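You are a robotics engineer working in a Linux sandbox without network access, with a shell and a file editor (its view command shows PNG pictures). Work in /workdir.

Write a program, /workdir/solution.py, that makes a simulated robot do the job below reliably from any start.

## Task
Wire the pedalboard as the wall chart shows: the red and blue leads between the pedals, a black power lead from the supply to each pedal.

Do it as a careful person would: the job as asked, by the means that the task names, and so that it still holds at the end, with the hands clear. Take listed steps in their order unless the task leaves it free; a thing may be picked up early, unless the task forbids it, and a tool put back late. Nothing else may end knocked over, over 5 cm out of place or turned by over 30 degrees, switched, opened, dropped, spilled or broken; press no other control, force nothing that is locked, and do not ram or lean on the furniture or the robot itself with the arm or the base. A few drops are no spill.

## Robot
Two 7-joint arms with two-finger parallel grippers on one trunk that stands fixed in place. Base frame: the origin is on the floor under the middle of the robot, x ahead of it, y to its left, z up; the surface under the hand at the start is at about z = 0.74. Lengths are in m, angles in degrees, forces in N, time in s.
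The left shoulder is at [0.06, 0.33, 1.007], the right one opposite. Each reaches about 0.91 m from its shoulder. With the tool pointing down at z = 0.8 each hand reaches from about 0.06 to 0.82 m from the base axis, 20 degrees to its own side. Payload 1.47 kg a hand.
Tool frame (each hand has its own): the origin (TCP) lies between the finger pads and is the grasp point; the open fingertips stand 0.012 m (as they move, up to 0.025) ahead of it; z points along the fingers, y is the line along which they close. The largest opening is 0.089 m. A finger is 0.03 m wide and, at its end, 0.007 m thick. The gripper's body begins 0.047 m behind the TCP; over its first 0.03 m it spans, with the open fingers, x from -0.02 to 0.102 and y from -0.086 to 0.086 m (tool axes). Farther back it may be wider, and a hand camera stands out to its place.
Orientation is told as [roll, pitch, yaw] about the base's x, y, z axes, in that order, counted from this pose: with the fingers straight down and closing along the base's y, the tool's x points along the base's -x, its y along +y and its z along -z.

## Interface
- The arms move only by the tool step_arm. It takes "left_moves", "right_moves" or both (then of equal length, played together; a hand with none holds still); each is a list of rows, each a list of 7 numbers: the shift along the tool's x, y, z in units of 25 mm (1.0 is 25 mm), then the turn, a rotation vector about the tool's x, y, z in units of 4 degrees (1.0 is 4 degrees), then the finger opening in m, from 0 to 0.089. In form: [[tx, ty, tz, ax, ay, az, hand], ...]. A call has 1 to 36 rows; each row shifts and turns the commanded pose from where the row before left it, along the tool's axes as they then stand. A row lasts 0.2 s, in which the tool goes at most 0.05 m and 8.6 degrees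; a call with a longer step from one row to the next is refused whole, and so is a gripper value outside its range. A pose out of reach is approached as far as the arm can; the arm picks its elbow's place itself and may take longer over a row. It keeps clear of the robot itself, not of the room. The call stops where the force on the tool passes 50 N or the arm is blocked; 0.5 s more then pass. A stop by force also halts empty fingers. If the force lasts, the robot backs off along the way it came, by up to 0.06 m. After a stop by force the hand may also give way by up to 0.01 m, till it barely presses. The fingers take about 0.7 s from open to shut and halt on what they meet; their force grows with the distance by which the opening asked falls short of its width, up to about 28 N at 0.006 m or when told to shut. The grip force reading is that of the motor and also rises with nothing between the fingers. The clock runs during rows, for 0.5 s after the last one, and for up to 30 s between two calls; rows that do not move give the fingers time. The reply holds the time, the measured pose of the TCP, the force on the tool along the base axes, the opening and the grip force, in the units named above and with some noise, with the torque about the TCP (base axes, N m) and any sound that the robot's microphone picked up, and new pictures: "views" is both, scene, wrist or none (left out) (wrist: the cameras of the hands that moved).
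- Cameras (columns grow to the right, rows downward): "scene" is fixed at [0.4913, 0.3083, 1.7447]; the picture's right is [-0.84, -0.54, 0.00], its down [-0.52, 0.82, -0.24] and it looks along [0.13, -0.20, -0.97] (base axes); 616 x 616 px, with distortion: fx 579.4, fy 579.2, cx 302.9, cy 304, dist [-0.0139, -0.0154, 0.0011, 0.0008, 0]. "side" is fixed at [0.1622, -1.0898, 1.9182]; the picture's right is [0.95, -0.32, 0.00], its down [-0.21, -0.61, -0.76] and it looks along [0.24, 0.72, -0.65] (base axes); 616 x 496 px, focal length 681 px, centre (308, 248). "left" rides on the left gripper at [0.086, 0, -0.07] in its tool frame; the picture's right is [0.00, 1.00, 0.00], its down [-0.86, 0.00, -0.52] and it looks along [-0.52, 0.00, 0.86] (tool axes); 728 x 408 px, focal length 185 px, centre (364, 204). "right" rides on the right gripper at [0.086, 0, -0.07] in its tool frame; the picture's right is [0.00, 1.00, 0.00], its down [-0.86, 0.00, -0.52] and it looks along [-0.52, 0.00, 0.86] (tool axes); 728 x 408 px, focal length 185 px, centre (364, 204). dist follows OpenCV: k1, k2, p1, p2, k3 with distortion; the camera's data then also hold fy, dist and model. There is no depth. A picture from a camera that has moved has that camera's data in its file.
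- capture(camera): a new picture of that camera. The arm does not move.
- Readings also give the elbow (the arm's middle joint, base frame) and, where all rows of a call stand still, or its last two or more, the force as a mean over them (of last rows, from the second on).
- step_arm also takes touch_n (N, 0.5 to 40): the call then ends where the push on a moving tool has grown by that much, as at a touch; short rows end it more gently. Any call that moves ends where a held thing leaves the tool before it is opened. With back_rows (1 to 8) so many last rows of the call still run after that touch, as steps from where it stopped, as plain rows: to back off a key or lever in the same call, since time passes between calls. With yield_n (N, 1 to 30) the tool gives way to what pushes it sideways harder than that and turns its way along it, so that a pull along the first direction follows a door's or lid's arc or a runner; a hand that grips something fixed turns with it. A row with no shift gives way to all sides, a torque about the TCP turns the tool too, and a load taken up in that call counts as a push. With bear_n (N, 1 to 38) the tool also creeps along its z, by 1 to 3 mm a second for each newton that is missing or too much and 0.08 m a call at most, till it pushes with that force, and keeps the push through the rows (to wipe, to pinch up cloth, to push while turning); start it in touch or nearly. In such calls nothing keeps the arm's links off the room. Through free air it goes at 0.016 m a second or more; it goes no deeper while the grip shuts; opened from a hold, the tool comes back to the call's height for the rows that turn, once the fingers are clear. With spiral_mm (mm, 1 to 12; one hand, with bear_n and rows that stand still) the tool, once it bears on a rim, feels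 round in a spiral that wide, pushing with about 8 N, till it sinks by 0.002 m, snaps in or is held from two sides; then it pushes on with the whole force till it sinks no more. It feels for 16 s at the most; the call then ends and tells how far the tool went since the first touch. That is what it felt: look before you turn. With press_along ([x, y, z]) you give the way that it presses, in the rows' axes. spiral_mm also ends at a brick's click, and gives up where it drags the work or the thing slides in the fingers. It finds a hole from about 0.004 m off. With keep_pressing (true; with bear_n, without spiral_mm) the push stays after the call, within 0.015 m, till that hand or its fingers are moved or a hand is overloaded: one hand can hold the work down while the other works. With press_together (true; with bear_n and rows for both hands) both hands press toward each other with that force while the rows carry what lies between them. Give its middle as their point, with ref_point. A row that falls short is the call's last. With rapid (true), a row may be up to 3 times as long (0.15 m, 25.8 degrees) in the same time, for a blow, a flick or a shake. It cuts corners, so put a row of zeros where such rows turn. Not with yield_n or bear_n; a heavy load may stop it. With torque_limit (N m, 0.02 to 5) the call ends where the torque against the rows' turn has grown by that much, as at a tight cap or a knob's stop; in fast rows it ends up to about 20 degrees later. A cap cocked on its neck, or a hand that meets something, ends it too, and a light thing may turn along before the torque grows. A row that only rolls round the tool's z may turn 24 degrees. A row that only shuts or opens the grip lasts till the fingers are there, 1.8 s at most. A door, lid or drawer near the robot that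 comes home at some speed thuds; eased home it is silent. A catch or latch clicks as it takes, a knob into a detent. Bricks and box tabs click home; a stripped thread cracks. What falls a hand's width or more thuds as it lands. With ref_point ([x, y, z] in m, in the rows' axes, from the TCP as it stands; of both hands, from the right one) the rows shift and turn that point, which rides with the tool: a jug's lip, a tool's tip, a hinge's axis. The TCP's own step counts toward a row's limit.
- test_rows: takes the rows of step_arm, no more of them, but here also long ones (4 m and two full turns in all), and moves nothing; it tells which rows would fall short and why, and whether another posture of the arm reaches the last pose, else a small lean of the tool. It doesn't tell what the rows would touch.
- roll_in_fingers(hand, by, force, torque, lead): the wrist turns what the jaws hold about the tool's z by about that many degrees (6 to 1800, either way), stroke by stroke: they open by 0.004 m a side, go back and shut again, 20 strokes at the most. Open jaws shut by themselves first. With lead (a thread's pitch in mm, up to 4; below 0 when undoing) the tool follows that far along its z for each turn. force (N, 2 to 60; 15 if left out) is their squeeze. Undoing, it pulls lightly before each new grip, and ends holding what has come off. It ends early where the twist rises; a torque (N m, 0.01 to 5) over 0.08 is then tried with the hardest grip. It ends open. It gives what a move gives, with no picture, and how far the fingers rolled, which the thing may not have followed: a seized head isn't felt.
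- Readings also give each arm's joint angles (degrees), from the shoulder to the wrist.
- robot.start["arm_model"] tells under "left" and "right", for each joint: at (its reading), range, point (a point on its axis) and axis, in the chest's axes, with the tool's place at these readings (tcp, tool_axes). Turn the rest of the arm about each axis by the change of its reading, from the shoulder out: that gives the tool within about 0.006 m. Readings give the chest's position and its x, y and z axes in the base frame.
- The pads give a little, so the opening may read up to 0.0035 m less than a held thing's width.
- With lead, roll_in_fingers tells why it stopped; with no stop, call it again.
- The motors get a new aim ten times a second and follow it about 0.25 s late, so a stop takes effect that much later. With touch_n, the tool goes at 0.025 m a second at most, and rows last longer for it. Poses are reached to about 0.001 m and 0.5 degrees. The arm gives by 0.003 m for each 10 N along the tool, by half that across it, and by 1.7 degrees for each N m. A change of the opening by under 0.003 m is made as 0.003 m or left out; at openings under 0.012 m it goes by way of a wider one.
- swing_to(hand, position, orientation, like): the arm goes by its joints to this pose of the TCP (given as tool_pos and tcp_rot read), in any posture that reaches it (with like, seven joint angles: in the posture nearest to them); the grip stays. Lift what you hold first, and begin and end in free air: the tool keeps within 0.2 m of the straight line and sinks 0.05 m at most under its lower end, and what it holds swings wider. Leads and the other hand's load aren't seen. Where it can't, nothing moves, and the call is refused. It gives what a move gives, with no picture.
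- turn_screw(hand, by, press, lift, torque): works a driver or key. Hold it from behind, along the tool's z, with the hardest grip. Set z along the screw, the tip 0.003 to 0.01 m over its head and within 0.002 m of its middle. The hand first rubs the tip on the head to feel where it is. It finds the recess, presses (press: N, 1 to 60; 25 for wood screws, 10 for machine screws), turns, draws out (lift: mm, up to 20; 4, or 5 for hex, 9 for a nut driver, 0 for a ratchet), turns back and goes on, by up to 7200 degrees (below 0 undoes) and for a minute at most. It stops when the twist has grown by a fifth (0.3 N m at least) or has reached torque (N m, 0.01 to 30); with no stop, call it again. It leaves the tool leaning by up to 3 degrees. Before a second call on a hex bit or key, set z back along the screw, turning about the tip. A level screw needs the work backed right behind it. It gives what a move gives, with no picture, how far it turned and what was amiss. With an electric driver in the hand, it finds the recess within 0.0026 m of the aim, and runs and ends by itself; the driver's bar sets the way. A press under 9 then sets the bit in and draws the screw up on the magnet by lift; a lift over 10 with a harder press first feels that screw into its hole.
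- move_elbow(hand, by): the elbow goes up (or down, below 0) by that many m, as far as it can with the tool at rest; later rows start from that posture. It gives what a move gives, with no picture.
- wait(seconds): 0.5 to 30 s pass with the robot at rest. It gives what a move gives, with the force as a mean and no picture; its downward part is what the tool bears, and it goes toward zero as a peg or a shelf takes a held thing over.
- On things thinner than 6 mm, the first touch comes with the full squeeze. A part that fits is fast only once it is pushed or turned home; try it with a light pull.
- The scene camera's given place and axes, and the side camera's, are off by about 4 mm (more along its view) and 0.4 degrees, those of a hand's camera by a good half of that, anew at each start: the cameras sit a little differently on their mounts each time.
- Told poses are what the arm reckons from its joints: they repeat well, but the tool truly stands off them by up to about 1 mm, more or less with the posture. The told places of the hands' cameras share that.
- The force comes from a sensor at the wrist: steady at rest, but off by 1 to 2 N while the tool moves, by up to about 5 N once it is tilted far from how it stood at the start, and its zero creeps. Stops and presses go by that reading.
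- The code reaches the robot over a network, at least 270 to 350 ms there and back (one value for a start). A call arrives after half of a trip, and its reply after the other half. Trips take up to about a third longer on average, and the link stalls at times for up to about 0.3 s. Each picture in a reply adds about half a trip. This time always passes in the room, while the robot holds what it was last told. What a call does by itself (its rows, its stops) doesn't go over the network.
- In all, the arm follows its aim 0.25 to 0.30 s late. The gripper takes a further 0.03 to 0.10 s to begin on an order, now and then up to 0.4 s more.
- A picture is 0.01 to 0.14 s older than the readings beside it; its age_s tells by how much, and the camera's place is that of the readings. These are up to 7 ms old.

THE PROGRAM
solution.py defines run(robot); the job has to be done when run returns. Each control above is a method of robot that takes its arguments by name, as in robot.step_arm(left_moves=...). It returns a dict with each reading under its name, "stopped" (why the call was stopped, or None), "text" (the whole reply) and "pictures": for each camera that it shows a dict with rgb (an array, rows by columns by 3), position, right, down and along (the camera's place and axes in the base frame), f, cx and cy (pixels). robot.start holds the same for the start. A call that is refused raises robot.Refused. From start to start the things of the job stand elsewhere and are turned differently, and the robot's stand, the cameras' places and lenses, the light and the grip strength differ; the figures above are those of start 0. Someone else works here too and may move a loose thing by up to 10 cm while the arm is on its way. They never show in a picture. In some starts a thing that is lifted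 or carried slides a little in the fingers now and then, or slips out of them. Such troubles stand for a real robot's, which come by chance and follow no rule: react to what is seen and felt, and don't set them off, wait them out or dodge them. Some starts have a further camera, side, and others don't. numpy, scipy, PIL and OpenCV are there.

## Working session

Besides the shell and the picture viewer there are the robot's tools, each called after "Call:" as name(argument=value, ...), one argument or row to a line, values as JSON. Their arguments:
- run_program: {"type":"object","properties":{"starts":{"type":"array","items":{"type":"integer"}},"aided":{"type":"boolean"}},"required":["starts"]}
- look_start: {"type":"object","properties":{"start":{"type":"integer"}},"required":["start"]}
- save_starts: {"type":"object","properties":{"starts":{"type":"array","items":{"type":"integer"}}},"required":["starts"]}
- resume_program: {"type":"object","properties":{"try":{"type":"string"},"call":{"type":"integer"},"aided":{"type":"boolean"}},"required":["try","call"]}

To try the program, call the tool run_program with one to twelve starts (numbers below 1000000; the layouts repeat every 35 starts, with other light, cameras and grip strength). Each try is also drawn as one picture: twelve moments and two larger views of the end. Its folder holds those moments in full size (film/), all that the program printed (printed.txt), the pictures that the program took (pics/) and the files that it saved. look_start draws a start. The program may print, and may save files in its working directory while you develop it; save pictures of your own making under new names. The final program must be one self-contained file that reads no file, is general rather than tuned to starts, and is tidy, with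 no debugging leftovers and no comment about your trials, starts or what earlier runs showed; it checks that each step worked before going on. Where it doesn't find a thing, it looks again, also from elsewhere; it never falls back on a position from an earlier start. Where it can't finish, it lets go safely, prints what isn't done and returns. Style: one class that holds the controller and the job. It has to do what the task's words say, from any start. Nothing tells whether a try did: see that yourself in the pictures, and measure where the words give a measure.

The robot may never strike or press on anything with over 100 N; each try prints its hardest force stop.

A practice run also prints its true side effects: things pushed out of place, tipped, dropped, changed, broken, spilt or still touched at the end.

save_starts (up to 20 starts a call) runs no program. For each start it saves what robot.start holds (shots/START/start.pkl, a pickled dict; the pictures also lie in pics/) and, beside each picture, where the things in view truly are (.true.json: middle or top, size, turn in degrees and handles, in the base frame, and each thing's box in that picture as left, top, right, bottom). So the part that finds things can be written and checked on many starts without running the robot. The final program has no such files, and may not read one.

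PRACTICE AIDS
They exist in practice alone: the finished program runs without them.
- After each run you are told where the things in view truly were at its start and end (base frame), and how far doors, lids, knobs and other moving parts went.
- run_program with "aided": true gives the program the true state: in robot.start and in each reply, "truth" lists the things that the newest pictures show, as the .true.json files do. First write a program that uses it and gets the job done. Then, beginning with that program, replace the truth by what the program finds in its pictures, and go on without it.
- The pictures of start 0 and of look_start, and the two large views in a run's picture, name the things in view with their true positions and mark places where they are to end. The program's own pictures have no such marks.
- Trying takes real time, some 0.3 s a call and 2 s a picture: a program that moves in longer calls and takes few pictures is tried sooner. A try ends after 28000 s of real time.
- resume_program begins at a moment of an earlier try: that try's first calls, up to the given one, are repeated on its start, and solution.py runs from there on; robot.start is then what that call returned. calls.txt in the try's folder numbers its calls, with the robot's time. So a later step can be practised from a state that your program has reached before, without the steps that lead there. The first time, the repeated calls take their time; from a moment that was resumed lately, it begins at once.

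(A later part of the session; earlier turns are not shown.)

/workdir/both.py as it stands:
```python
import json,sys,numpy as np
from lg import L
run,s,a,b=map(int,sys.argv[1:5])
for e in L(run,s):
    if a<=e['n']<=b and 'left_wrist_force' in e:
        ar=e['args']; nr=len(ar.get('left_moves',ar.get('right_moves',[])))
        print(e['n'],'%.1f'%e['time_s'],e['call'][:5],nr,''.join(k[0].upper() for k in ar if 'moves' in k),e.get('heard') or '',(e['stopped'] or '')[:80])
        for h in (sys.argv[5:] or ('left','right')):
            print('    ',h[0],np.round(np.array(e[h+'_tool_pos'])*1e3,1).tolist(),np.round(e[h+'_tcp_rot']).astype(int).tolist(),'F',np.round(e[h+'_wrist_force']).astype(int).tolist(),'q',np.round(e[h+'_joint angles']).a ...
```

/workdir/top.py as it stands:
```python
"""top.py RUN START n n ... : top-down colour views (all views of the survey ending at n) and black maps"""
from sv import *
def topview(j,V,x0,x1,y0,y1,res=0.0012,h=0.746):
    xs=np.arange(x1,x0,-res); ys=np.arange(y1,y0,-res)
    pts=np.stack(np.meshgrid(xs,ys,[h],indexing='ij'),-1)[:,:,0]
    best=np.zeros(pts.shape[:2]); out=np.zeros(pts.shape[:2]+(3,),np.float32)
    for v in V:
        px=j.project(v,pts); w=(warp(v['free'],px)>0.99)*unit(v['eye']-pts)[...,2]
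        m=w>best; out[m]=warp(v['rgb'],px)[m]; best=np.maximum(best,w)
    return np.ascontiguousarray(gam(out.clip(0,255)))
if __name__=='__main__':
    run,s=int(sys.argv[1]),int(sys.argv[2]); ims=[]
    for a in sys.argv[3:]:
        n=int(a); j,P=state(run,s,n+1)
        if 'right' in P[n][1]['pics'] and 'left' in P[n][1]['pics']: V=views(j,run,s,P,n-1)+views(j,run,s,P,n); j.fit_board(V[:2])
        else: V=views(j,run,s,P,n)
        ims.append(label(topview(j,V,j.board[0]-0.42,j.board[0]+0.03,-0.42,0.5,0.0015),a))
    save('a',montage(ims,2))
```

View /workdir/view/last.png

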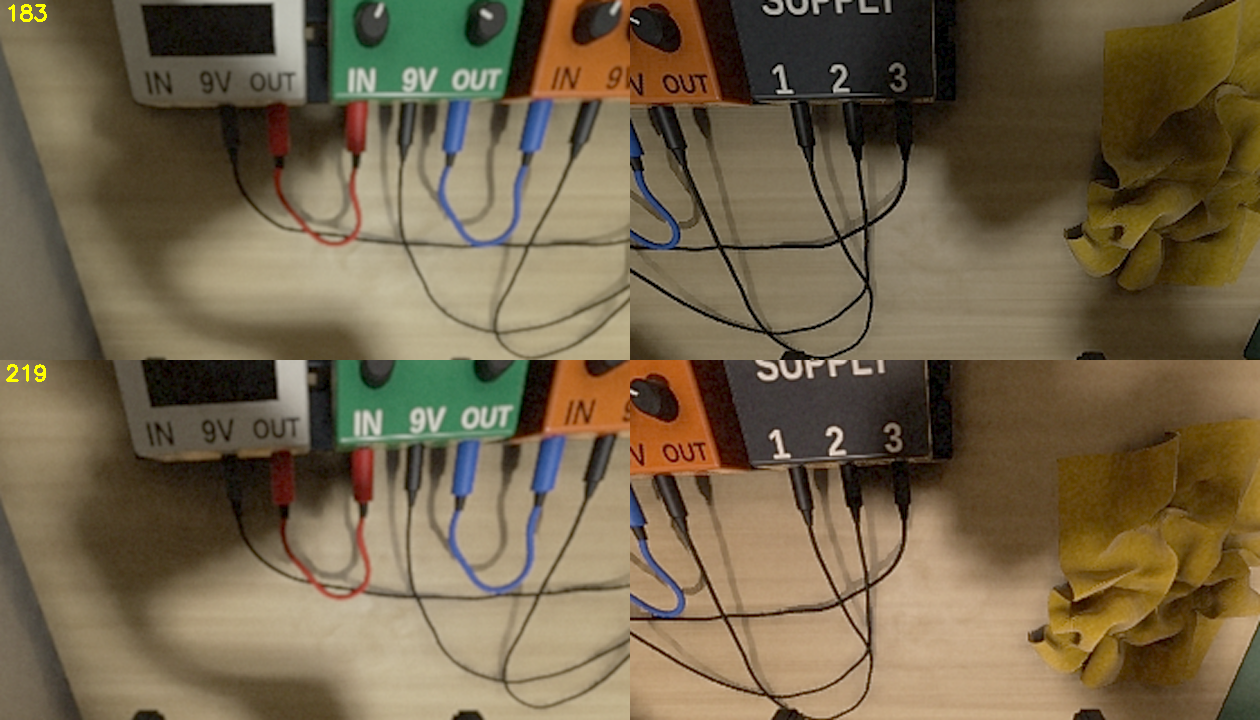

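Call:
run_program(
  starts=[188,224,191,193,197,198,200,201],
)

```text
start 188: the program ran to its end; ended at 809 s after 323 calls; force stops 0; side effects: none; picture: runs/032_start188/film.png
truly, at the start (base frame, m): red patch lead middle [0.537, 0.346, 0.744]; red patch plug middle [0.559, 0.452, 0.747], turned -14.0 degrees; red patch plug middle [0.514, 0.241, 0.747], turned -20.0 degrees; blue patch lead middle [0.546, -0.028, 0.744]; blue patch plug middle [0.567, 0.078, 0.747], turned -13.0 degrees; blue patch plug middle [0.526, -0.134, 0.747], turned -16.0 degrees; power lead middle [0.476, 0.137, 0.742]; power plug middle [0.475, 0.39, 0.746], turned 5.0 degrees; power plug middle [0.468, -0.116, 0.746], turned 179.0 degrees; power lead middle [0.485, 0.202, 0.743]; power plug middle [0.439, 0.453, 0.746], turned 7.0 degrees; power plug middle [0.5, -0.049, 0.746], turned 167.0 degrees; power lead middle [0.387, 0.12, 0.742]; power plug middle [0.375, 0.376, 0.746], turned 3.0 degrees; power plug middle [0.397, -0.135, 0.746], turned -178.0 degrees; polishing cloth middle [0.547, -0.265, 0.752], its own corners [[0.498, -0.165, 0.742], [0.442, -0.34, 0.741], [0.646, -0.358, 0.741], [0.639, -0.172, 0.741]], 44% lying open
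truly, at the end (base frame, m): red patch lead middle [0.53, 0.254, 0.777]; red patch plug middle [0.597, 0.234, 0.782], turned 90.0 degrees; red patch plug middle [0.597, 0.286, 0.782], turned 92.0 degrees; blue patch lead middle [0.531, 0.137, 0.777]; blue patch plug middle [0.597, 0.168, 0.782], turned 89.0 degrees; blue patch plug middle [0.597, 0.116, 0.782], turned 110.0 degrees; power lead middle [0.509, 0.12, 0.762]; power plug middle [0.588, 0.319, 0.782], turned -88.0 degrees; power plug middle [0.59, -0.075, 0.781], turned -98.0 degrees; power lead middle [0.468, 0.078, 0.755]; power plug middle [0.589, 0.201, 0.782], turned -89.0 degrees; power plug middle [0.59, -0.041, 0.782], turned -90.0 degrees; power lead middle [0.459, 0.03, 0.759]; power plug middle [0.589, 0.083, 0.782], turned -108.0 degrees; power plug middle [0.59, -0.007, 0.782], turned 91.0 degrees; polishing cloth middle [0.547, -0.265, 0.752], its own corners [[0.498, -0.165, 0.742], [0.442, -0.34, 0.741], [0.646, -0.358, 0.741], [0.639, -0.172, 0.741]], 45% lying open
Setback: the black plug slipped out of the fingers
All ten plugs are home.
time 808.7

start 224: the program ran to its end; ended at 848 s after 350 calls; force stops 0; side effects: none; picture: runs/032_start224/film.png
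truly, at the start (base frame, m): red patch lead middle [0.597, 0.269, 0.744]; red patch plug middle [0.583, 0.376, 0.747], turned 5.0 degrees; red patch plug middle [0.61, 0.162, 0.747], turned 2.0 degrees; blue patch lead middle [0.599, -0.036, 0.744]; blue patch plug middle [0.612, 0.072, 0.747], turned -9.0 degrees; blue patch plug middle [0.587, -0.143, 0.747], turned -13.0 degrees; power lead middle [0.506, 0.07, 0.742]; power plug middle [0.518, 0.325, 0.746], turned -3.0 degrees; power plug middle [0.49, -0.185, 0.746], turned 176.0 degrees; power lead middle [0.484, 0.142, 0.745]; power plug middle [0.475, 0.395, 0.746], turned 1.0 degrees; power plug middle [0.573, -0.084, 0.746], turned -133.0 degrees; power lead middle [0.424, 0.069, 0.742]; power plug middle [0.397, 0.323, 0.746], turned 6.0 degrees; power plug middle [0.448, -0.186, 0.746], turned -174.0 degrees
truly, at the end (base frame, m): red patch lead middle [0.578, 0.186, 0.777]; red patch plug middle [0.646, 0.172, 0.782], turned -83.0 degrees; red patch plug middle [0.641, 0.224, 0.782], turned -123.0 degrees; blue patch lead middle [0.591, 0.068, 0.777]; blue patch plug middle [0.653, 0.107, 0.782], turned -83.0 degrees; blue patch plug middle [0.659, 0.054, 0.782], turned -84.0 degrees; power lead middle [0.582, -0.018, 0.765]; power plug middle [0.641, 0.139, 0.782], turned -86.0 degrees; power plug middle [0.67, -0.137, 0.781], turned 136.0 degrees; power lead middle [0.556, 0.063, 0.758]; power plug middle [0.629, 0.255, 0.781], turned 106.0 degrees; power plug middle [0.668, -0.102, 0.782], turned 81.0 degrees; power lead middle [0.529, -0.042, 0.758]; power plug middle [0.654, 0.021, 0.781], turned -73.0 degrees; power plug middle [0.664, -0.068, 0.782], turned -89.0 degrees; polishing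 cloth middle [0.598, -0.315, 0.752], its own corners [[0.548, -0.215, 0.742], [0.492, -0.389, 0.741], [0.696, -0.408, 0.741], [0.689, -0.222, 0.741]], 44% lying open
Setback: the black plug cannot be gripped where it lies
Setback: the black plug is no longer there
All ten plugs are home.
time 848.0

start 191: the program ran to its end; ended at 844 s after 344 calls; force stops 0; side effects: none; picture: runs/032_start191/film.png
truly, at the start (base frame, m): red patch lead middle [0.58, 0.283, 0.744]; red patch plug middle [0.58, 0.391, 0.747], turned -3.0 degrees; red patch plug middle [0.58, 0.175, 0.747], turned -5.0 degrees; blue patch lead middle [0.586, -0.029, 0.744]; blue patch plug middle [0.596, 0.078, 0.747], turned -8.0 degrees; blue patch plug middle [0.575, -0.137, 0.747], turned -11.0 degrees; power lead middle [0.531, 0.049, 0.742]; power plug middle [0.555, 0.303, 0.746], turned -6.0 degrees; power plug middle [0.505, -0.206, 0.746], turned 174.0 degrees; power lead middle [0.478, 0.029, 0.742]; power plug middle [0.535, 0.277, 0.746], turned -23.0 degrees; power plug middle [0.448, -0.224, 0.746], turned 174.0 degrees; power lead middle [0.475, 0.181, 0.743]; power plug middle [0.486, 0.436, 0.746], turned -4.0 degrees; power plug middle [0.463, -0.074, 0.746], turned -180.0 degrees; polishing cloth middle [0.597, -0.315, 0.752], its own corners [[0.548, -0.215, 0.742], [0.492, -0.39, 0.741], [0.696, -0.408, 0.741], [0.689, -0.222, 0.741]], 44% lying open
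truly, at the end (base frame, m): red patch lead middle [0.626, 0.267, 0.778]; red patch plug middle [0.691, 0.242, 0.782], turned 86.0 degrees; red patch plug middle [0.694, 0.295, 0.782], turned 87.0 degrees; blue patch lead middle [0.618, 0.15, 0.777]; blue patch plug middle [0.686, 0.177, 0.782], turned 75.0 degrees; blue patch plug middle [0.683, 0.125, 0.782], turned -94.0 degrees; power lead middle [0.595, 0.136, 0.756]; power plug middle [0.688, 0.328, 0.782], turned -88.0 degrees; power plug middle [0.661, -0.065, 0.782], turned -101.0 degrees; power lead middle [0.538, 0.044, 0.758]; power plug middle [0.672, 0.093, 0.782], turned -92.0 degrees; power plug middle [0.666, 0.003, 0.782], turned -101.0 degrees; power lead middle [0.551, 0.087, 0.757]; power plug middle [0.68, 0.21, 0.782], turned -91.0 degrees; power plug middle [0.663, -0.031, 0.782], turned 91.0 degrees; polishing cloth middle [0.597, -0.315, 0.752], its own corners [[0.548, -0.215, 0.742], [0.492, -0.39, 0.741], [0.696, -0.408, 0.741], [0.689, -0.222, 0.741]], 44% lying open
Setback: the plug did not snap into compressor IN
Setback: the fingers landed on something beside the black plug
All ten plugs are home.
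time 844.0

start 193: the program ran to its end; ended at 740 s after 302 calls; force stops 0; side effects: none; picture: runs/032_start193/film.png
truly, at the start (base frame, m): red patch lead middle [0.638, 0.269, 0.744]; red patch plug middle [0.636, 0.377, 0.747], turned -1.0 degrees; red patch plug middle [0.639, 0.161, 0.747], turned -5.0 degrees; blue patch lead middle [0.6, 0.066, 0.749]; blue patch plug middle [0.541, 0.156, 0.747], turned 32.0 degrees; blue patch plug middle [0.653, -0.028, 0.747], turned -149.0 degrees; power lead middle [0.579, 0.135, 0.742]; power plug middle [0.547, 0.389, 0.746], turned 6.0 degrees; power plug middle [0.607, -0.12, 0.746], turned -169.0 degrees; power lead middle [0.44, 0.231, 0.743]; power plug middle [0.416, 0.486, 0.746], turned 6.0 degrees; power plug middle [0.465, -0.023, 0.746], turned -172.0 degrees; power lead middle [0.48, 0.205, 0.742]; power plug middle [0.529, 0.456, 0.746], turned -11.0 degrees; power plug middle [0.428, -0.045, 0.746], turned 169.0 degrees
truly, at the end (base frame, m): red patch lead middle [0.615, 0.278, 0.777]; red patch plug middle [0.68, 0.256, 0.782], turned 89.0 degrees; red patch plug middle [0.682, 0.309, 0.782], turned 90.0 degrees; blue patch lead middle [0.611, 0.167, 0.782]; blue patch plug middle [0.679, 0.191, 0.782], turned -92.0 degrees; blue patch plug middle [0.678, 0.138, 0.782], turned -91.0 degrees; power lead middle [0.589, 0.146, 0.756]; power plug middle [0.674, 0.341, 0.782], turned -86.0 degrees; power plug middle [0.665, -0.052, 0.781], turned -107.0 degrees; power lead middle [0.547, 0.099, 0.757]; power plug middle [0.672, 0.224, 0.782], turned -91.0 degrees; power plug middle [0.665, -0.018, 0.781], turned -97.0 degrees; power lead middle [0.536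, 0.062, 0.759]; power plug middle [0.669, 0.106, 0.782], turned -91.0 degrees; power plug middle [0.666, 0.016, 0.781], turned -97.0 degrees; polishing cloth middle [0.598, -0.265, 0.752], its own corners [[0.548, -0.165, 0.742], [0.492, -0.339, 0.741], [0.696, -0.358, 0.741], [0.689, -0.172, 0.741]], 44% lying open
All ten plugs are home.
time 739.8

start 197: the program ran to its end; ended at 759 s after 308 calls; force stops 0; side effects: none; picture: runs/032_start197/film.png
truly, at the start (base frame, m): red patch lead middle [0.597, 0.326, 0.744]; red patch plug middle [0.607, 0.434, 0.747], turned -8.0 degrees; red patch plug middle [0.586, 0.219, 0.747], turned -11.0 degrees; blue patch lead middle [0.588, -0.035, 0.744]; blue patch plug middle [0.57, 0.072, 0.747], turned 7.0 degrees; blue patch plug middle [0.605, -0.141, 0.747], turned 4.0 degrees; power lead middle [0.559, 0.157, 0.742]; power plug middle [0.557, 0.413, 0.746], turned 0.0 degrees; power plug middle [0.559, -0.098, 0.746], turned -180.0 degrees; power lead middle [0.461, 0.08, 0.742]; power plug middle [0.469, 0.335, 0.746], turned -2.0 degrees; power plug middle [0.45, -0.176, 0.746], turned 178.0 degrees; power lead middle [0.457, 0.125, 0.743]; power plug middle [0.424, 0.378, 0.746], turned 9.0 degrees; power plug middle [0.498, -0.128, 0.746], turned -172.0 degrees; pedalboard middle [0.718, 0.166, 0.778], turned -85.0 degrees
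truly, at the end (base frame, m): red patch lead middle [0.576, 0.27, 0.777]; red patch plug middle [0.644, 0.255, 0.782], turned 95.0 degrees; red patch plug middle [0.639, 0.307, 0.782], turned 120.0 degrees; blue patch lead middle [0.586, 0.152, 0.777]; blue patch plug middle [0.65, 0.19, 0.782], turned -83.0 degrees; blue patch plug middle [0.654, 0.137, 0.782], turned -85.0 degrees; power lead middle [0.566, 0.135, 0.757]; power plug middle [0.628, 0.339, 0.782], turned -84.0 degrees; power plug middle [0.663, -0.053, 0.782], turned -88.0 degrees; power lead middle [0.529, 0.085, 0.759]; power plug middle [0.639, 0.222, 0.782], turned -85.0 degrees; power plug middle [0.66, -0.019, 0.782], turned -89.0 degrees; power lead middle [0.526, 0.032, 0.757]; power plug middle [0.649, 0.104, 0.782], turned -82.0 degrees; power plug middle [0.657, 0.015, 0.782], turned -91.0 degrees; polishing cloth middle [0.598, -0.265, 0.752], its own corners [[0.548, -0.165, 0.742], [0.492, -0.339, 0.741], [0.697, -0.358, 0.741], [0.689, -0.172, 0.741]], 44% lying open
All ten plugs are home.
time 758.9

start 198: the program ran to its end; ended at 814 s after 326 calls; force stops 1, the hardest at 50 N; side effects: none; picture: runs/032_start198/film.png
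truly, at the start (base frame, m): red patch lead middle [0.576, 0.289, 0.744]; red patch plug middle [0.567, 0.396, 0.747], turned 2.0 degrees; red patch plug middle [0.585, 0.181, 0.747], turned 0.0 degrees; blue patch lead middle [0.566, -0.072, 0.744]; blue patch plug middle [0.551, 0.035, 0.747], turned 6.0 degrees; blue patch plug middle [0.582, -0.179, 0.747], turned 3.0 degrees; power lead middle [0.52, 0.062, 0.742]; power plug middle [0.545, 0.316, 0.746], turned -6.0 degrees; power plug middle [0.492, -0.192, 0.746], turned 174.0 degrees; power lead middle [0.461, 0.18, 0.742]; power plug middle [0.438, 0.434, 0.746], turned 5.0 degrees; power plug middle [0.482, -0.075, 0.746], turned -175.0 degrees; power lead middle [0.437, 0.079, 0.742]; power plug middle [0.399, 0.327, 0.746], turned 21.0 degrees; power plug middle [0.434, -0.176, 0.746], turned 178.0 degrees; polishing cloth middle [0.597, -0.315, 0.752], its own corners [[0.548, -0.215, 0.742], [0.492, -0.39, 0.741], [0.696, -0.408, 0.741], [0.689, -0.222, 0.741]], 44% lying open
truly, at the end (base frame, m): red patch lead middle [0.577, 0.271, 0.777]; red patch plug middle [0.644, 0.252, 0.782], turned 93.0 degrees; red patch plug middle [0.642, 0.304, 0.782], turned 95.0 degrees; blue patch lead middle [0.582, 0.152, 0.777]; blue patch plug middle [0.647, 0.186, 0.782], turned 82.0 degrees; blue patch plug middle [0.65, 0.134, 0.782], turned -87.0 degrees; power lead middle [0.561, 0.135, 0.756]; power plug middle [0.632, 0.336, 0.782], turned -82.0 degrees; power plug middle [0.65, -0.057, 0.782], turned -94.0 degrees; power lead middle [0.522, 0.085, 0.757]; power plug middle [0.637, 0.219, 0.782], turned -82.0 degrees; power plug middle [0.649, -0.023, 0.782], turned -95.0 degrees; power lead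 middle [0.516, 0.038, 0.759]; power plug middle [0.643, 0.101, 0.782], turned -86.0 degrees; power plug middle [0.647, 0.011, 0.782], turned 97.0 degrees; polishing cloth middle [0.597, -0.315, 0.752], its own corners [[0.548, -0.215, 0.742], [0.492, -0.39, 0.741], [0.696, -0.408, 0.741], [0.689, -0.222, 0.741]], 44% lying open
Setback: the fingers landed on something beside the black plug
Setback: the black plug is no longer there
All ten plugs are home.
time 813.5

start 200: the program ran to its end; ended at 714 s after 284 calls; force stops 0; side effects: none; picture: runs/032_start200/film.png
truly, at the start (base frame, m): red patch lead middle [0.595, 0.278, 0.744]; red patch plug middle [0.578, 0.385, 0.747], turned 7.0 degrees; red patch plug middle [0.611, 0.171, 0.747], turned 4.0 degrees; blue patch lead middle [0.607, -0.041, 0.744]; blue patch plug middle [0.614, 0.067, 0.747], turned -6.0 degrees; blue patch plug middle [0.601, -0.149, 0.747], turned -9.0 degrees; power lead middle [0.516, 0.051, 0.742]; power plug middle [0.525, 0.306, 0.746], turned -2.0 degrees; power plug middle [0.504, -0.205, 0.746], turned 178.0 degrees; power lead middle [0.492, 0.126, 0.742]; power plug middle [0.506, 0.381, 0.746], turned -3.0 degrees; power plug middle [0.475, -0.13, 0.746], turned 177.0 degrees; power lead middle [0.433, -0.023, 0.742]; power plug middle [0.433, 0.233, 0.746], turned 0.0 degrees; power plug middle [0.432, -0.279, 0.746], turned 180.0 degrees
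truly, at the end (base frame, m): red patch lead middle [0.598, 0.225, 0.777]; red patch plug middle [0.663, 0.2, 0.782], turned -88.0 degrees; red patch plug middle [0.665, 0.253, 0.782], turned -94.0 degrees; blue patch lead middle [0.592, 0.107, 0.777]; blue patch plug middle [0.66, 0.135, 0.782], turned -83.0 degrees; blue patch plug middle [0.656, 0.082, 0.782], turned -93.0 degrees; power lead middle [0.525, 0.047, 0.757]; power plug middle [0.653, 0.168, 0.781], turned -86.0 degrees; power plug middle [0.641, -0.074, 0.782], turned -98.0 degrees; power lead middle [0.513, 0.009, 0.757]; power plug middle [0.647, 0.05, 0.781], turned -83.0 degrees; power plug middle [0.642, -0.04, 0.781], turned -127.0 degrees; power lead middle [0.57, 0.092, 0.757]; power plug middle [0.659, 0.286, 0.782], turned -88.0 degrees; power plug middle [0.639, -0.107, 0.782], turned -95.0 degrees; polishing cloth middle [0.598, -0.315, 0.752], its own corners [[0.548, -0.215, 0.742], [0.492, -0.389, 0.741], [0.696, -0.408, 0.741], [0.689, -0.222, 0.741]], 44% lying open
All ten plugs are home.
time 714.1

start 201: the program ran to its end; ended at 704 s after 284 calls; force stops 0; side effects: none; picture: runs/032_start201/film.png
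truly, at the start (base frame, m): red patch lead middle [0.617, 0.298, 0.744]; red patch plug middle [0.628, 0.405, 0.747], turned -8.0 degrees; red patch plug middle [0.607, 0.19, 0.747], turned -11.0 degrees; blue patch lead middle [0.629, -0.064, 0.744]; blue patch plug middle [0.628, 0.044, 0.747], turned -2.0 degrees; blue patch plug middle [0.63, -0.172, 0.747], turned -5.0 degrees; power lead middle [0.58, 0.08, 0.742]; power plug middle [0.568, 0.335, 0.746], turned 2.0 degrees; power plug middle [0.59, -0.176, 0.746], turned -178.0 degrees; power lead middle [0.536, 0.18, 0.742]; power plug middle [0.509, 0.434, 0.746], turned 6.0 degrees; power plug middle [0.561, -0.075, 0.746], turned -174.0 degrees; power lead middle [0.479, 0.056, 0.742]; power plug middle [0.472, 0.311, 0.746], turned 1.0 degrees; power plug middle [0.484, -0.2, 0.746], turned -179.0 degrees
truly, at the end (base frame, m): red patch lead middle [0.612, 0.264, 0.777]; red patch plug middle [0.681, 0.253, 0.782], turned 99.0 degrees; red patch plug middle [0.673, 0.305, 0.782], turned 165.0 degrees; blue patch lead middle [0.63, 0.147, 0.777]; blue patch plug middle [0.691, 0.188, 0.782], turned 93.0 degrees; blue patch plug middle [0.699, 0.137, 0.782], turned -82.0 degrees; power lead middle [0.61, 0.129, 0.757]; power plug middle [0.66, 0.336, 0.782], turned -80.0 degrees; power plug middle [0.719, -0.053, 0.782], turned -85.0 degrees; power lead middle [0.577, 0.075, 0.758]; power plug middle [0.678, 0.22, 0.782], turned -81.0 degrees; power plug middle [0.714, -0.02, 0.782], turned -85.0 degrees; power lead middle [0.574, 0.031, 0.759]; power plug middle [0.696, 0.103, 0.782], turned -80.0 degrees; power plug middle [0.709, 0.014, 0.782], turned -81.0 degrees; polishing cloth middle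 [0.647, -0.315, 0.752], its own corners [[0.598, -0.215, 0.742], [0.542, -0.39, 0.741], [0.746, -0.408, 0.741], [0.739, -0.222, 0.741]], 44% lying open
All ten plugs are home.
time 703.5
```

```bash
cd /workdir && python scan.py 032 2>&1 | cut -c1-200; grep -n "" runs/032_start224/notes.txt | grep -v " at \[\|holding\|refit\|landed\|grasp" | sed -n '22,75p' | cut -c1-230
```

```text
== start188 layout 13 calls 324 t 809 tries 12 pulls 0
   187 step_arm stopped in row 4 (right hand): the held thing left the tool; the commanded pose is now the measured one
   189 t=473 SETBACK the black plug slipped out of the fingers
== start191 layout 16 calls 345 t 844 tries 13 pulls 1
   29 step_arm right F[-8.0, -5.0, 31.0] T[-0.46, 0.01, -0.12] at [705.0, -12.0, 829.0, -15.0, -10.0, 90.0]
   68 t=169 SETBACK the plug did not snap into compressor IN
   183 t=442 SETBACK the fingers landed on something beside the black plug
== start193 layout 18 calls 303 t 740 tries 10 pulls 0
== start197 layout 22 calls 309 t 759 tries 11 pulls 0
   232 step_arm left F[-2.0, 0.0, -5.0] T[0.1, 0.92, 0.04] at [623.0, 220.0, 803.0, 0.0, -0.0, -175.0]
== start198 layout 23 calls 327 t 814 tries 13 pulls 1
   259 step_arm stopped in row 1 (right hand): the force on the tool passed its limit at 50 N (the readings are from after the
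   156 t=380 SETBACK the fingers landed on something beside the black plug
   177 t=437 SETBACK the black plug is no longer there
== start200 layout 25 calls 285 t 714 tries 10 pulls 0
== start201 layout 26 calls 285 t 704 tries 10 pulls 0
== start224 layout 14 calls 351 t 848 tries 14 pulls 1
   194 step_arm heard pop
   214 t=498 SETBACK the black plug cannot be gripped where it lies
   260 t=626 SETBACK the black plug is no longer there
66:127 t=296 fits [491.2 -186.5 746.0 0.0 0.0 264.0] [492.7 -183.5 746.0 0.0 0.0 270.0] 0.7398548
69:135 t=308 watch [468.7 401.5 746.0 0.0 0.0 84.0] 0.97711027 0.98198056 0.6155
70:135 t=308 watch [516.7 284.5 746.0 0.0 0.0 84.0] 0.92911655 -0.016925141 0.4986
71:135 t=308 watch [398.2 323.5 746.0 0.0 0.0 96.0] 0.89384127 0.9087186 0.5453
72:135 t=308 watch [449.2 -185.0 746.0 0.0 0.0 276.0] 0.7279617 0.9765096 0.0520
73:135 t=308 watch [563.2 -89.0 746.0 0.0 0.0 300.0] 0.72630507 0.9469616 0.1431
74:135 t=308 watch [500.2 19.0 746.0 0.0 0.0 120.0] 0.61777514 0.39270273 0.2326
75:135 t=308 watch [360.7 164.5 746.0 0.0 0.0 102.0] 0.54712623 0.5284665 0.4004
76:135 t=308 watch [497.2 52.0 746.0 0.0 0.0 102.0] 0.54074997 0.2312806 0.2655
77:135 t=308 watch [363.7 262.0 746.0 0.0 0.0 90.0] 0.51608473 0.35503113 0.4927
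78:135 t=308 watch [449.2 -156.5 746.0 0.0 0.0 84.0] 0.4076388 0.3683932 0.0717
79:135 t=308 follower [516.7 284.5 746.0 0.0 0.0 84.0] -0.0210
87:155 t=357 sockets [726.3 96.8 740.0 0.0 0.0 4.8] 4/0.96 4/0.77 4/0.79 4/0.63 3/0.49 [(94, 0.36, 5.0, -1.0), (96, 0.37, 5.0, -1.0)]
88:155 t=357 socket tuner 9V
89:155 t=357 merits (516 286) 5.85 (501 52) 0.97 (514 -11) 0.54 (516 4) 0.38 (421 -434) 0.31 (297 -331) -0.08 (469 398) -0.22 (396 325) -0.60 (448 -183) -1.97 (564 -90) -2.11
90:155 t=357 plan [516.3 286.0 746.0 0.0 0.0 84.0] left [  0.   0. 180.] True
91:158 t=366 fits [516.3 286.0 746.0 0.0 0.0 84.0] [514.8 284.0 746.0 0.0 0.0 90.0] 0.8693128
101:182 t=426 sockets [727.4 96.9 740.0 0.0 0.0 4.6] 4/0.67 4/0.78 4/0.75 4/0.51 2/0.49 4/0.66 [(85, 0.32, 4.0, 1.0), (87, 0.33, 4.0, 1.0)]
102:182 t=426 socket supply 2
103:182 t=426 merits (575 -80) 4.39 (449 -185) 4.14 (422 -434) 3.19 (551 13) 3.10 (562 -34) 2.37 (473 398) 2.37 (397 323) 2.15 (446 302) 2.11 (569 199) 1.79 (362 170) 0.08
104:182 t=426 plan [575.9 -80.0 746.0 0.0 0.0 282.0] right [  0.   0. 180.] True
105:185 t=437 fits [575.9 -80.0 746.0 0.0 0.0 282.0] [575.6 -76.0 746.0 0.0 0.0 288.0] 0.66964173
108:193 t=449 watch [475.4 379.0 746.0 0.0 0.0 108.0] 0.9714863 -0.09001837 0.4950
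109:193 t=449 watch [397.4 323.5 746.0 0.0 0.0 96.0] 0.91278666 0.9102028 0.4636
110:193 t=449 watch [449.9 -185.0 746.0 0.0 0.0 276.0] 0.7435553 0.9838037 0.1427
111:193 t=449 watch [362.9 166.0 746.0 0.0 0.0 78.0] 0.62039614 0.6242855 0.3423
112:193 t=449 watch [577.4 -2.0 746.0 0.0 0.0 96.0] 0.5962779 -0.18681102 0.1053
113:193 t=449 watch [563.9 -188.0 746.0 0.0 0.0 276.0] 0.52994895 0.2004845 0.0812
114:193 t=449 watch [589.4 29.5 746.0 0.0 0.0 78.0] 0.50818616 -0.28337246 0.1380
115:193 t=449 watch [595.4 104.5 746.0 0.0 0.0 72.0] 0.48224118 -0.016669944 0.2131
116:193 t=449 watch [448.4 -156.5 746.0 0.0 0.0 84.0] 0.47328258 0.3874508 0.1307
117:193 t=449 watch [544.4 133.0 746.0 0.0 0.0 90.0] 0.45535257 -0.26672566 0.2413
118:193 t=449 follower [475.4 379.0 746.0 0.0 0.0 108.0] 0.0507
119:195 t=452 watch [397.4 323.5 746.0 0.0 0.0 96.0] 0.9042028 0.9102028 0.5223
120:195 t=452 watch [490.4 319.0 746.0 0.0 0.0 102.0] 0.9006495 -0.42000002 0.4951
121:195 t=452 watch [449.9 -185.0 746.0 0.0 0.0 276.0] 0.7425426 0.9838037 0.1205
122:195 t=452 watch [581.9 200.5 746.0 0.0 0.0 60.0] 0.7182307 -0.14418386 0.3704
123:195 t=452 watch [361.4 169.0 746.0 0.0 0.0 96.0] 0.6117244 0.609923 0.3975
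124:195 t=452 watch [448.4 -156.5 746.0 0.0 0.0 84.0] 0.46962306 0.3874508 0.1217
125:195 t=452 watch [556.4 -153.5 746.0 0.0 0.0 102.0] 0.42229953 0.007216707 0.0208
126:195 t=452 watch [589.4 32.5 746.0 0.0 0.0 78.0] 0.41042948 -0.21805505 0.2032
127:195 t=452 watch [554.9 17.5 746.0 0.0 0.0 90.0] 0.40970168 -0.065559536 0.1878
128:195 t=452 watch [571.4 -80.0 746.0 0.0 0.0 72.0] 0.39931324 -0.24614736 0.0897
129:195 t=452 follower [490.4 319.0 746.0 0.0 0.0 102.0] -0.0105
137:214 t=498 sockets [722.5 86.1 740.0 0.0 0.0 6.6] 4/0.86 4/0.83 4/0.85 4/0.72 2/0.41 -1/-0.27 4/0.60 [(92, 0.37, 3.0, -3.0), (91, 0.37, 3.0, -3.0)]
138:214 t=498 socket tuner 9V
139:214 t=498 merits (590 207) 2.37 (563 182) 1.18 (724 482) 0.69 (556 -18) 0.52 (566 -28) 0.46 (577 -65) 0.44 (488 328) 0.39 (622 -99) 0.36 (397 325) -0.92 (449 -185) -1.67
140:214 t=498 SETBACK the black plug cannot be gripped where it lies
141:218 t=510 sockets [721.7 86.0 740.0 0.0 0.0 6.8] 3/0.94 4/0.76 4/0.79 4/0.62 -0/0.44 -0/-0.33 3/0.62 [(109, 0.4, -1.0, -0.0), (111, 0.41, -1.0, -0.0)]
142:218 t=510 socket tuner 9V
143:218 t=510 merits (597 213) 2.13 (726 482) 0.66 (570 -52) 0.50 (555 -17) 0.44 (301 -345) 0.42 (489 325) 0.39 (363 133) 0.01 (361 113) -0.12 (396 326) -0.93 (450 -185) -1.70
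144:218 t=510 pull [604.7 241.6 746.0 0.0 0.0 49.6] [560.6 123.3 746.0 0.0 0.0 91.6] left 27
145:221 t=521 pulling [-0.9 -1.0 -0.9 -0.1 -0.2 0.2]
146:222 t=522 pulling 0.0027
```

```bash
cd /workdir && python top.py 032 224 121 182 214 228 2>&1 | tail -3; python both.py 032 224 189 197 r | cut -c1-160;  grep -n "" runs/032_start224/notes.txt | grep -v " at \[\|holding\|refit\|landed\|grasp\|watch" | sed -n '48,80p' | cut -c1-230
```

```text
    if 'right' in P[n][1]['pics'] and 'left' in P[n][1]['pics']: V=views(j,run,s,P,n-1)+views(j,run,s,P,n); j.fit_board(V[:2])
                  ~^^^
KeyError: 121
189 445.0 step_ 3 R  
149:230 t=548 socket tuner 9V
150:230 t=548 merits (487 289) 3.36 (471 140) 2.50 (483 210) 2.03 (471 154) 1.70 (360 118) 0.59 (357 105) 0.59 (285 -333) -0.07 (396 325) -0.98 (448 -185) -1.87 (363 161) -1.91
151:230 t=548 plan [487.9 289.0 746.0 0.0 0.0 84.0] left [  0.   0. 180.] True
152:233 t=558 fits [487.9 289.0 746.0 0.0 0.0 84.0] [487.7 287.0 746.0 0.0 0.0 84.0] 0.8476144
162:256 t=613 sockets [723.8 86.3 740.0 0.0 0.0 6.2] 5/0.84 4/0.81 4/0.86 4/0.75 2/0.51 7/0.48 5/0.66 [(91, 0.37, 4.0, 1.0), (91, 0.37, 4.0, 1.0)]
163:256 t=613 socket compressor 9V
164:256 t=613 merits (491 157) 2.47 (464 140) 1.20 (360 203) 0.67 (546 -46) -0.06 (413 -441) -0.50 (396 325) -0.60 (449 -186) -1.94
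165:256 t=613 plan [490.4 319.0 746.0 0.0 0.0 102.0] left [  0.   0. 180.] True
166:260 t=626 SETBACK the black plug is no longer there
167:264 t=635 sockets [723.1 86.0 740.0 0.0 0.0 6.4] 2/0.91 2/0.79 3/0.82 4/0.63 1/0.43 4/0.58 5/0.70 11/-0.48 [(101, 0.38, -1.0, -0.0), (99, 0.38, -1.0, -0.0)]
168:264 t=635 socket compressor 9V
169:264 t=635 merits (492 157) 2.42 (364 145) 0.66 (364 111) 0.49 (420 -435) 0.26 (301 -344) 0.15 (547 -45) -0.18 (397 325) -0.60 (450 -186) -2.05 (448 -159) -3.04
170:264 t=635 plan [492.1 157.0 746.0 0.0 0.0 30.0] left [  0.   0. 180.] True
171:267 t=644 fits [492.1 157.0 746.0 0.0 0.0 30.0] [490.0 157.5 746.0 0.0 0.0 30.0] 0.72985065
181:291 t=698 sockets [723.6 86.0 740.0 0.0 0.0 6.4] 4/0.64 3/0.81 3/0.76 4/0.52 2/0.39 5/0.48 3/0.53 4/0.68 [(92, 0.35, 2.0, 0.0), (88, 0.33, 2.0, 0.0)]
182:291 t=698 socket supply 1
183:291 t=698 merits (449 -185) 4.14 (567 -74) 3.54 (422 -435) 3.49 (537 -31) 3.20 (530 62) 2.86 (521 32) 2.84 (531 111) 2.49 (396 325) 2.15 (402 298) 1.79 (285 -331) 1.03
184:291 t=698 plan [449.1 -185.0 746.0 0.0 0.0 276.0] right [  0.   0. 180.] True
185:294 t=708 fits [449.1 -185.0 746.0 0.0 0.0 276.0] [447.4 -181.5 746.0 0.0 0.0 276.0] 0.6826986
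198:302 t=720 follower [402.6 284.5 746.0 0.0 0.0 90.0] -0.0168
206:321 t=776 sockets [724.0 86.2 740.0 0.0 0.0 6.3] 3/0.79 4/0.86 3/0.85 3/0.75 3/0.51 3/0.53 7/0.61 4/0.71 5/0.65 [(89, 0.36, 3.0, -1.0), (93, 0.38, 3.0, -1.0)]
207:321 t=776 socket overdrive 9V
208:321 t=776 merits (399 284) 5.88 (620 139) 0.74 (528 56) 0.55 (537 -31) 0.20 (554 -55) -0.33 (521 34) -2.18
209:321 t=776 plan [400.0 284.5 746.0 0.0 0.0 96.0] left [  0.   0. 180.] True
210:324 t=785 fits [400.0 284.5 746.0 0.0 0.0 96.0] [400.9 282.0 746.0 0.0 0.0 96.0] 0.74756956
220:348 t=843 sockets [723.7 86.4 740.0 0.0 0.0 6.4] 4/0.90 4/0.81 4/0.81 4/0.67 0/0.39 2/0.56 7/0.68 3/0.66 4/0.59 4/0.74 [(86, 0.33, 2.0, 0.0), (88, 0.34, 2.0, 0.0)]Traceback (most recent call last):
  File "/workdir/both.py", line 9, in <module>
    print('    ',h[0],np.round(np.array(e[h+'_tool_pos'])*1e3,1).tolist(),np.round(e[h+'_tcp_rot']).astype(int).tolist(),'F',np.round(e[h+'_wrist_force']).astype(int).tolist(),'q',np.round(e[h+'_joint angles']).astype(int).tolist())
                                        ~^^^^^^^^^^^^^^^
KeyError: 'r_tool_pos'
```

View /workdir/view/a.png

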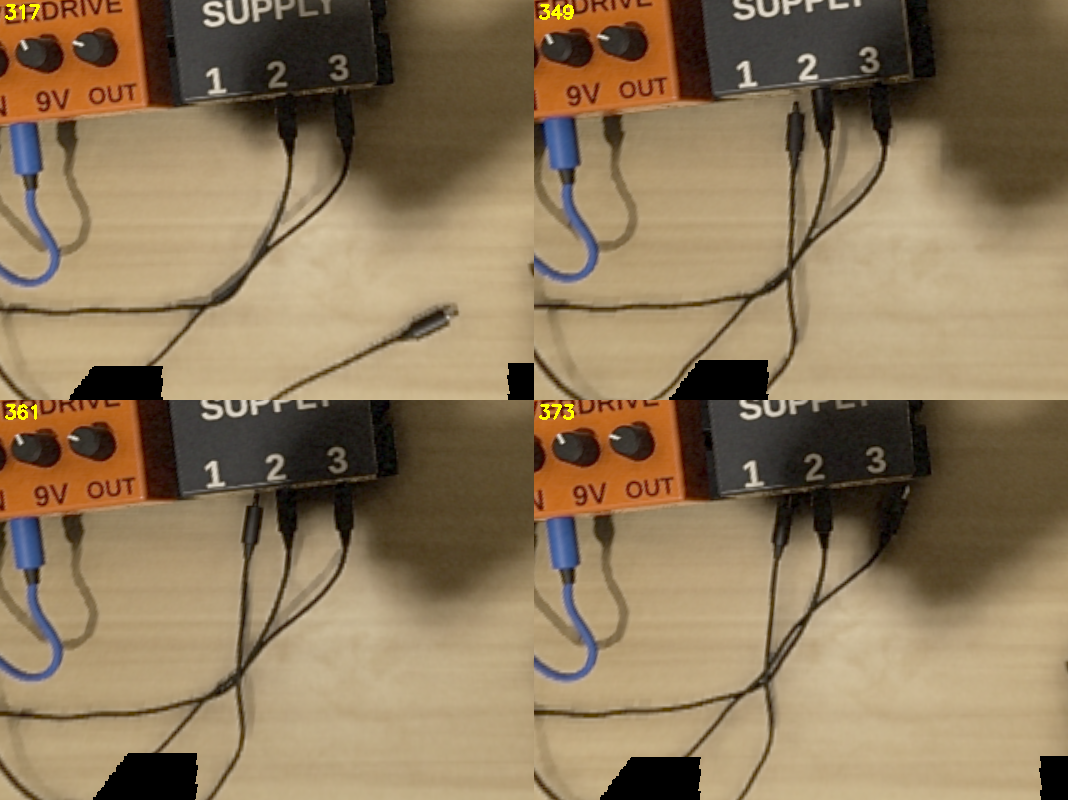

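```bash
cd /workdir && grep "sockets" runs/032_start224/notes.txt | cut -d' ' -f1 | tr '\n' ' '; python top.py 032 224 124 155 182 214 218 230 2>&1 | tail -3; python both.py 032 224 189 197 right | cut -c1-160
```

```text
9 37 67 98 124 155 182 214 218 230 256 264 291 321 348 189 445.0 step_ 3 R  
     r [567.9, -50.5, 837.8] [0, 0, 108] F [1, -1, 0] q [18, 30, 13, 99, -8, 52, 106]
190 446.9 step_ 5 L  
     r [567.2, -50.6, 836.9] [0, 0, 108] F [0, 0, 0] q [18, 30, 13, 100, -8, 52, 106]
192 449.0 step_ 3 R  
     r [566.4, -99.7, 836.5] [0, 0, 108] F [1, 3, 0] q [13, 26, 12, 106, -7, 49, 101]
194 451.6 step_ 4 R pop 
     r [568.9, -161.4, 836.4] [0, 0, 108] F [5, 3, -3] q [8, 22, 11, 112, -5, 47, 93]
196 455.8 step_ 11 R  
     r [637.7, -94.0, 850.2] [0, 0, -176] F [0, -1, -1] q [4, 39, 24, 85, -17, 60, 28]
197 458.1 step_ 5 R  
     r [643.0, -103.1, 802.2] [0, 0, -174] F [0, 0, 0] q [4, 43, 23, 86, -19, 55, 26]
```

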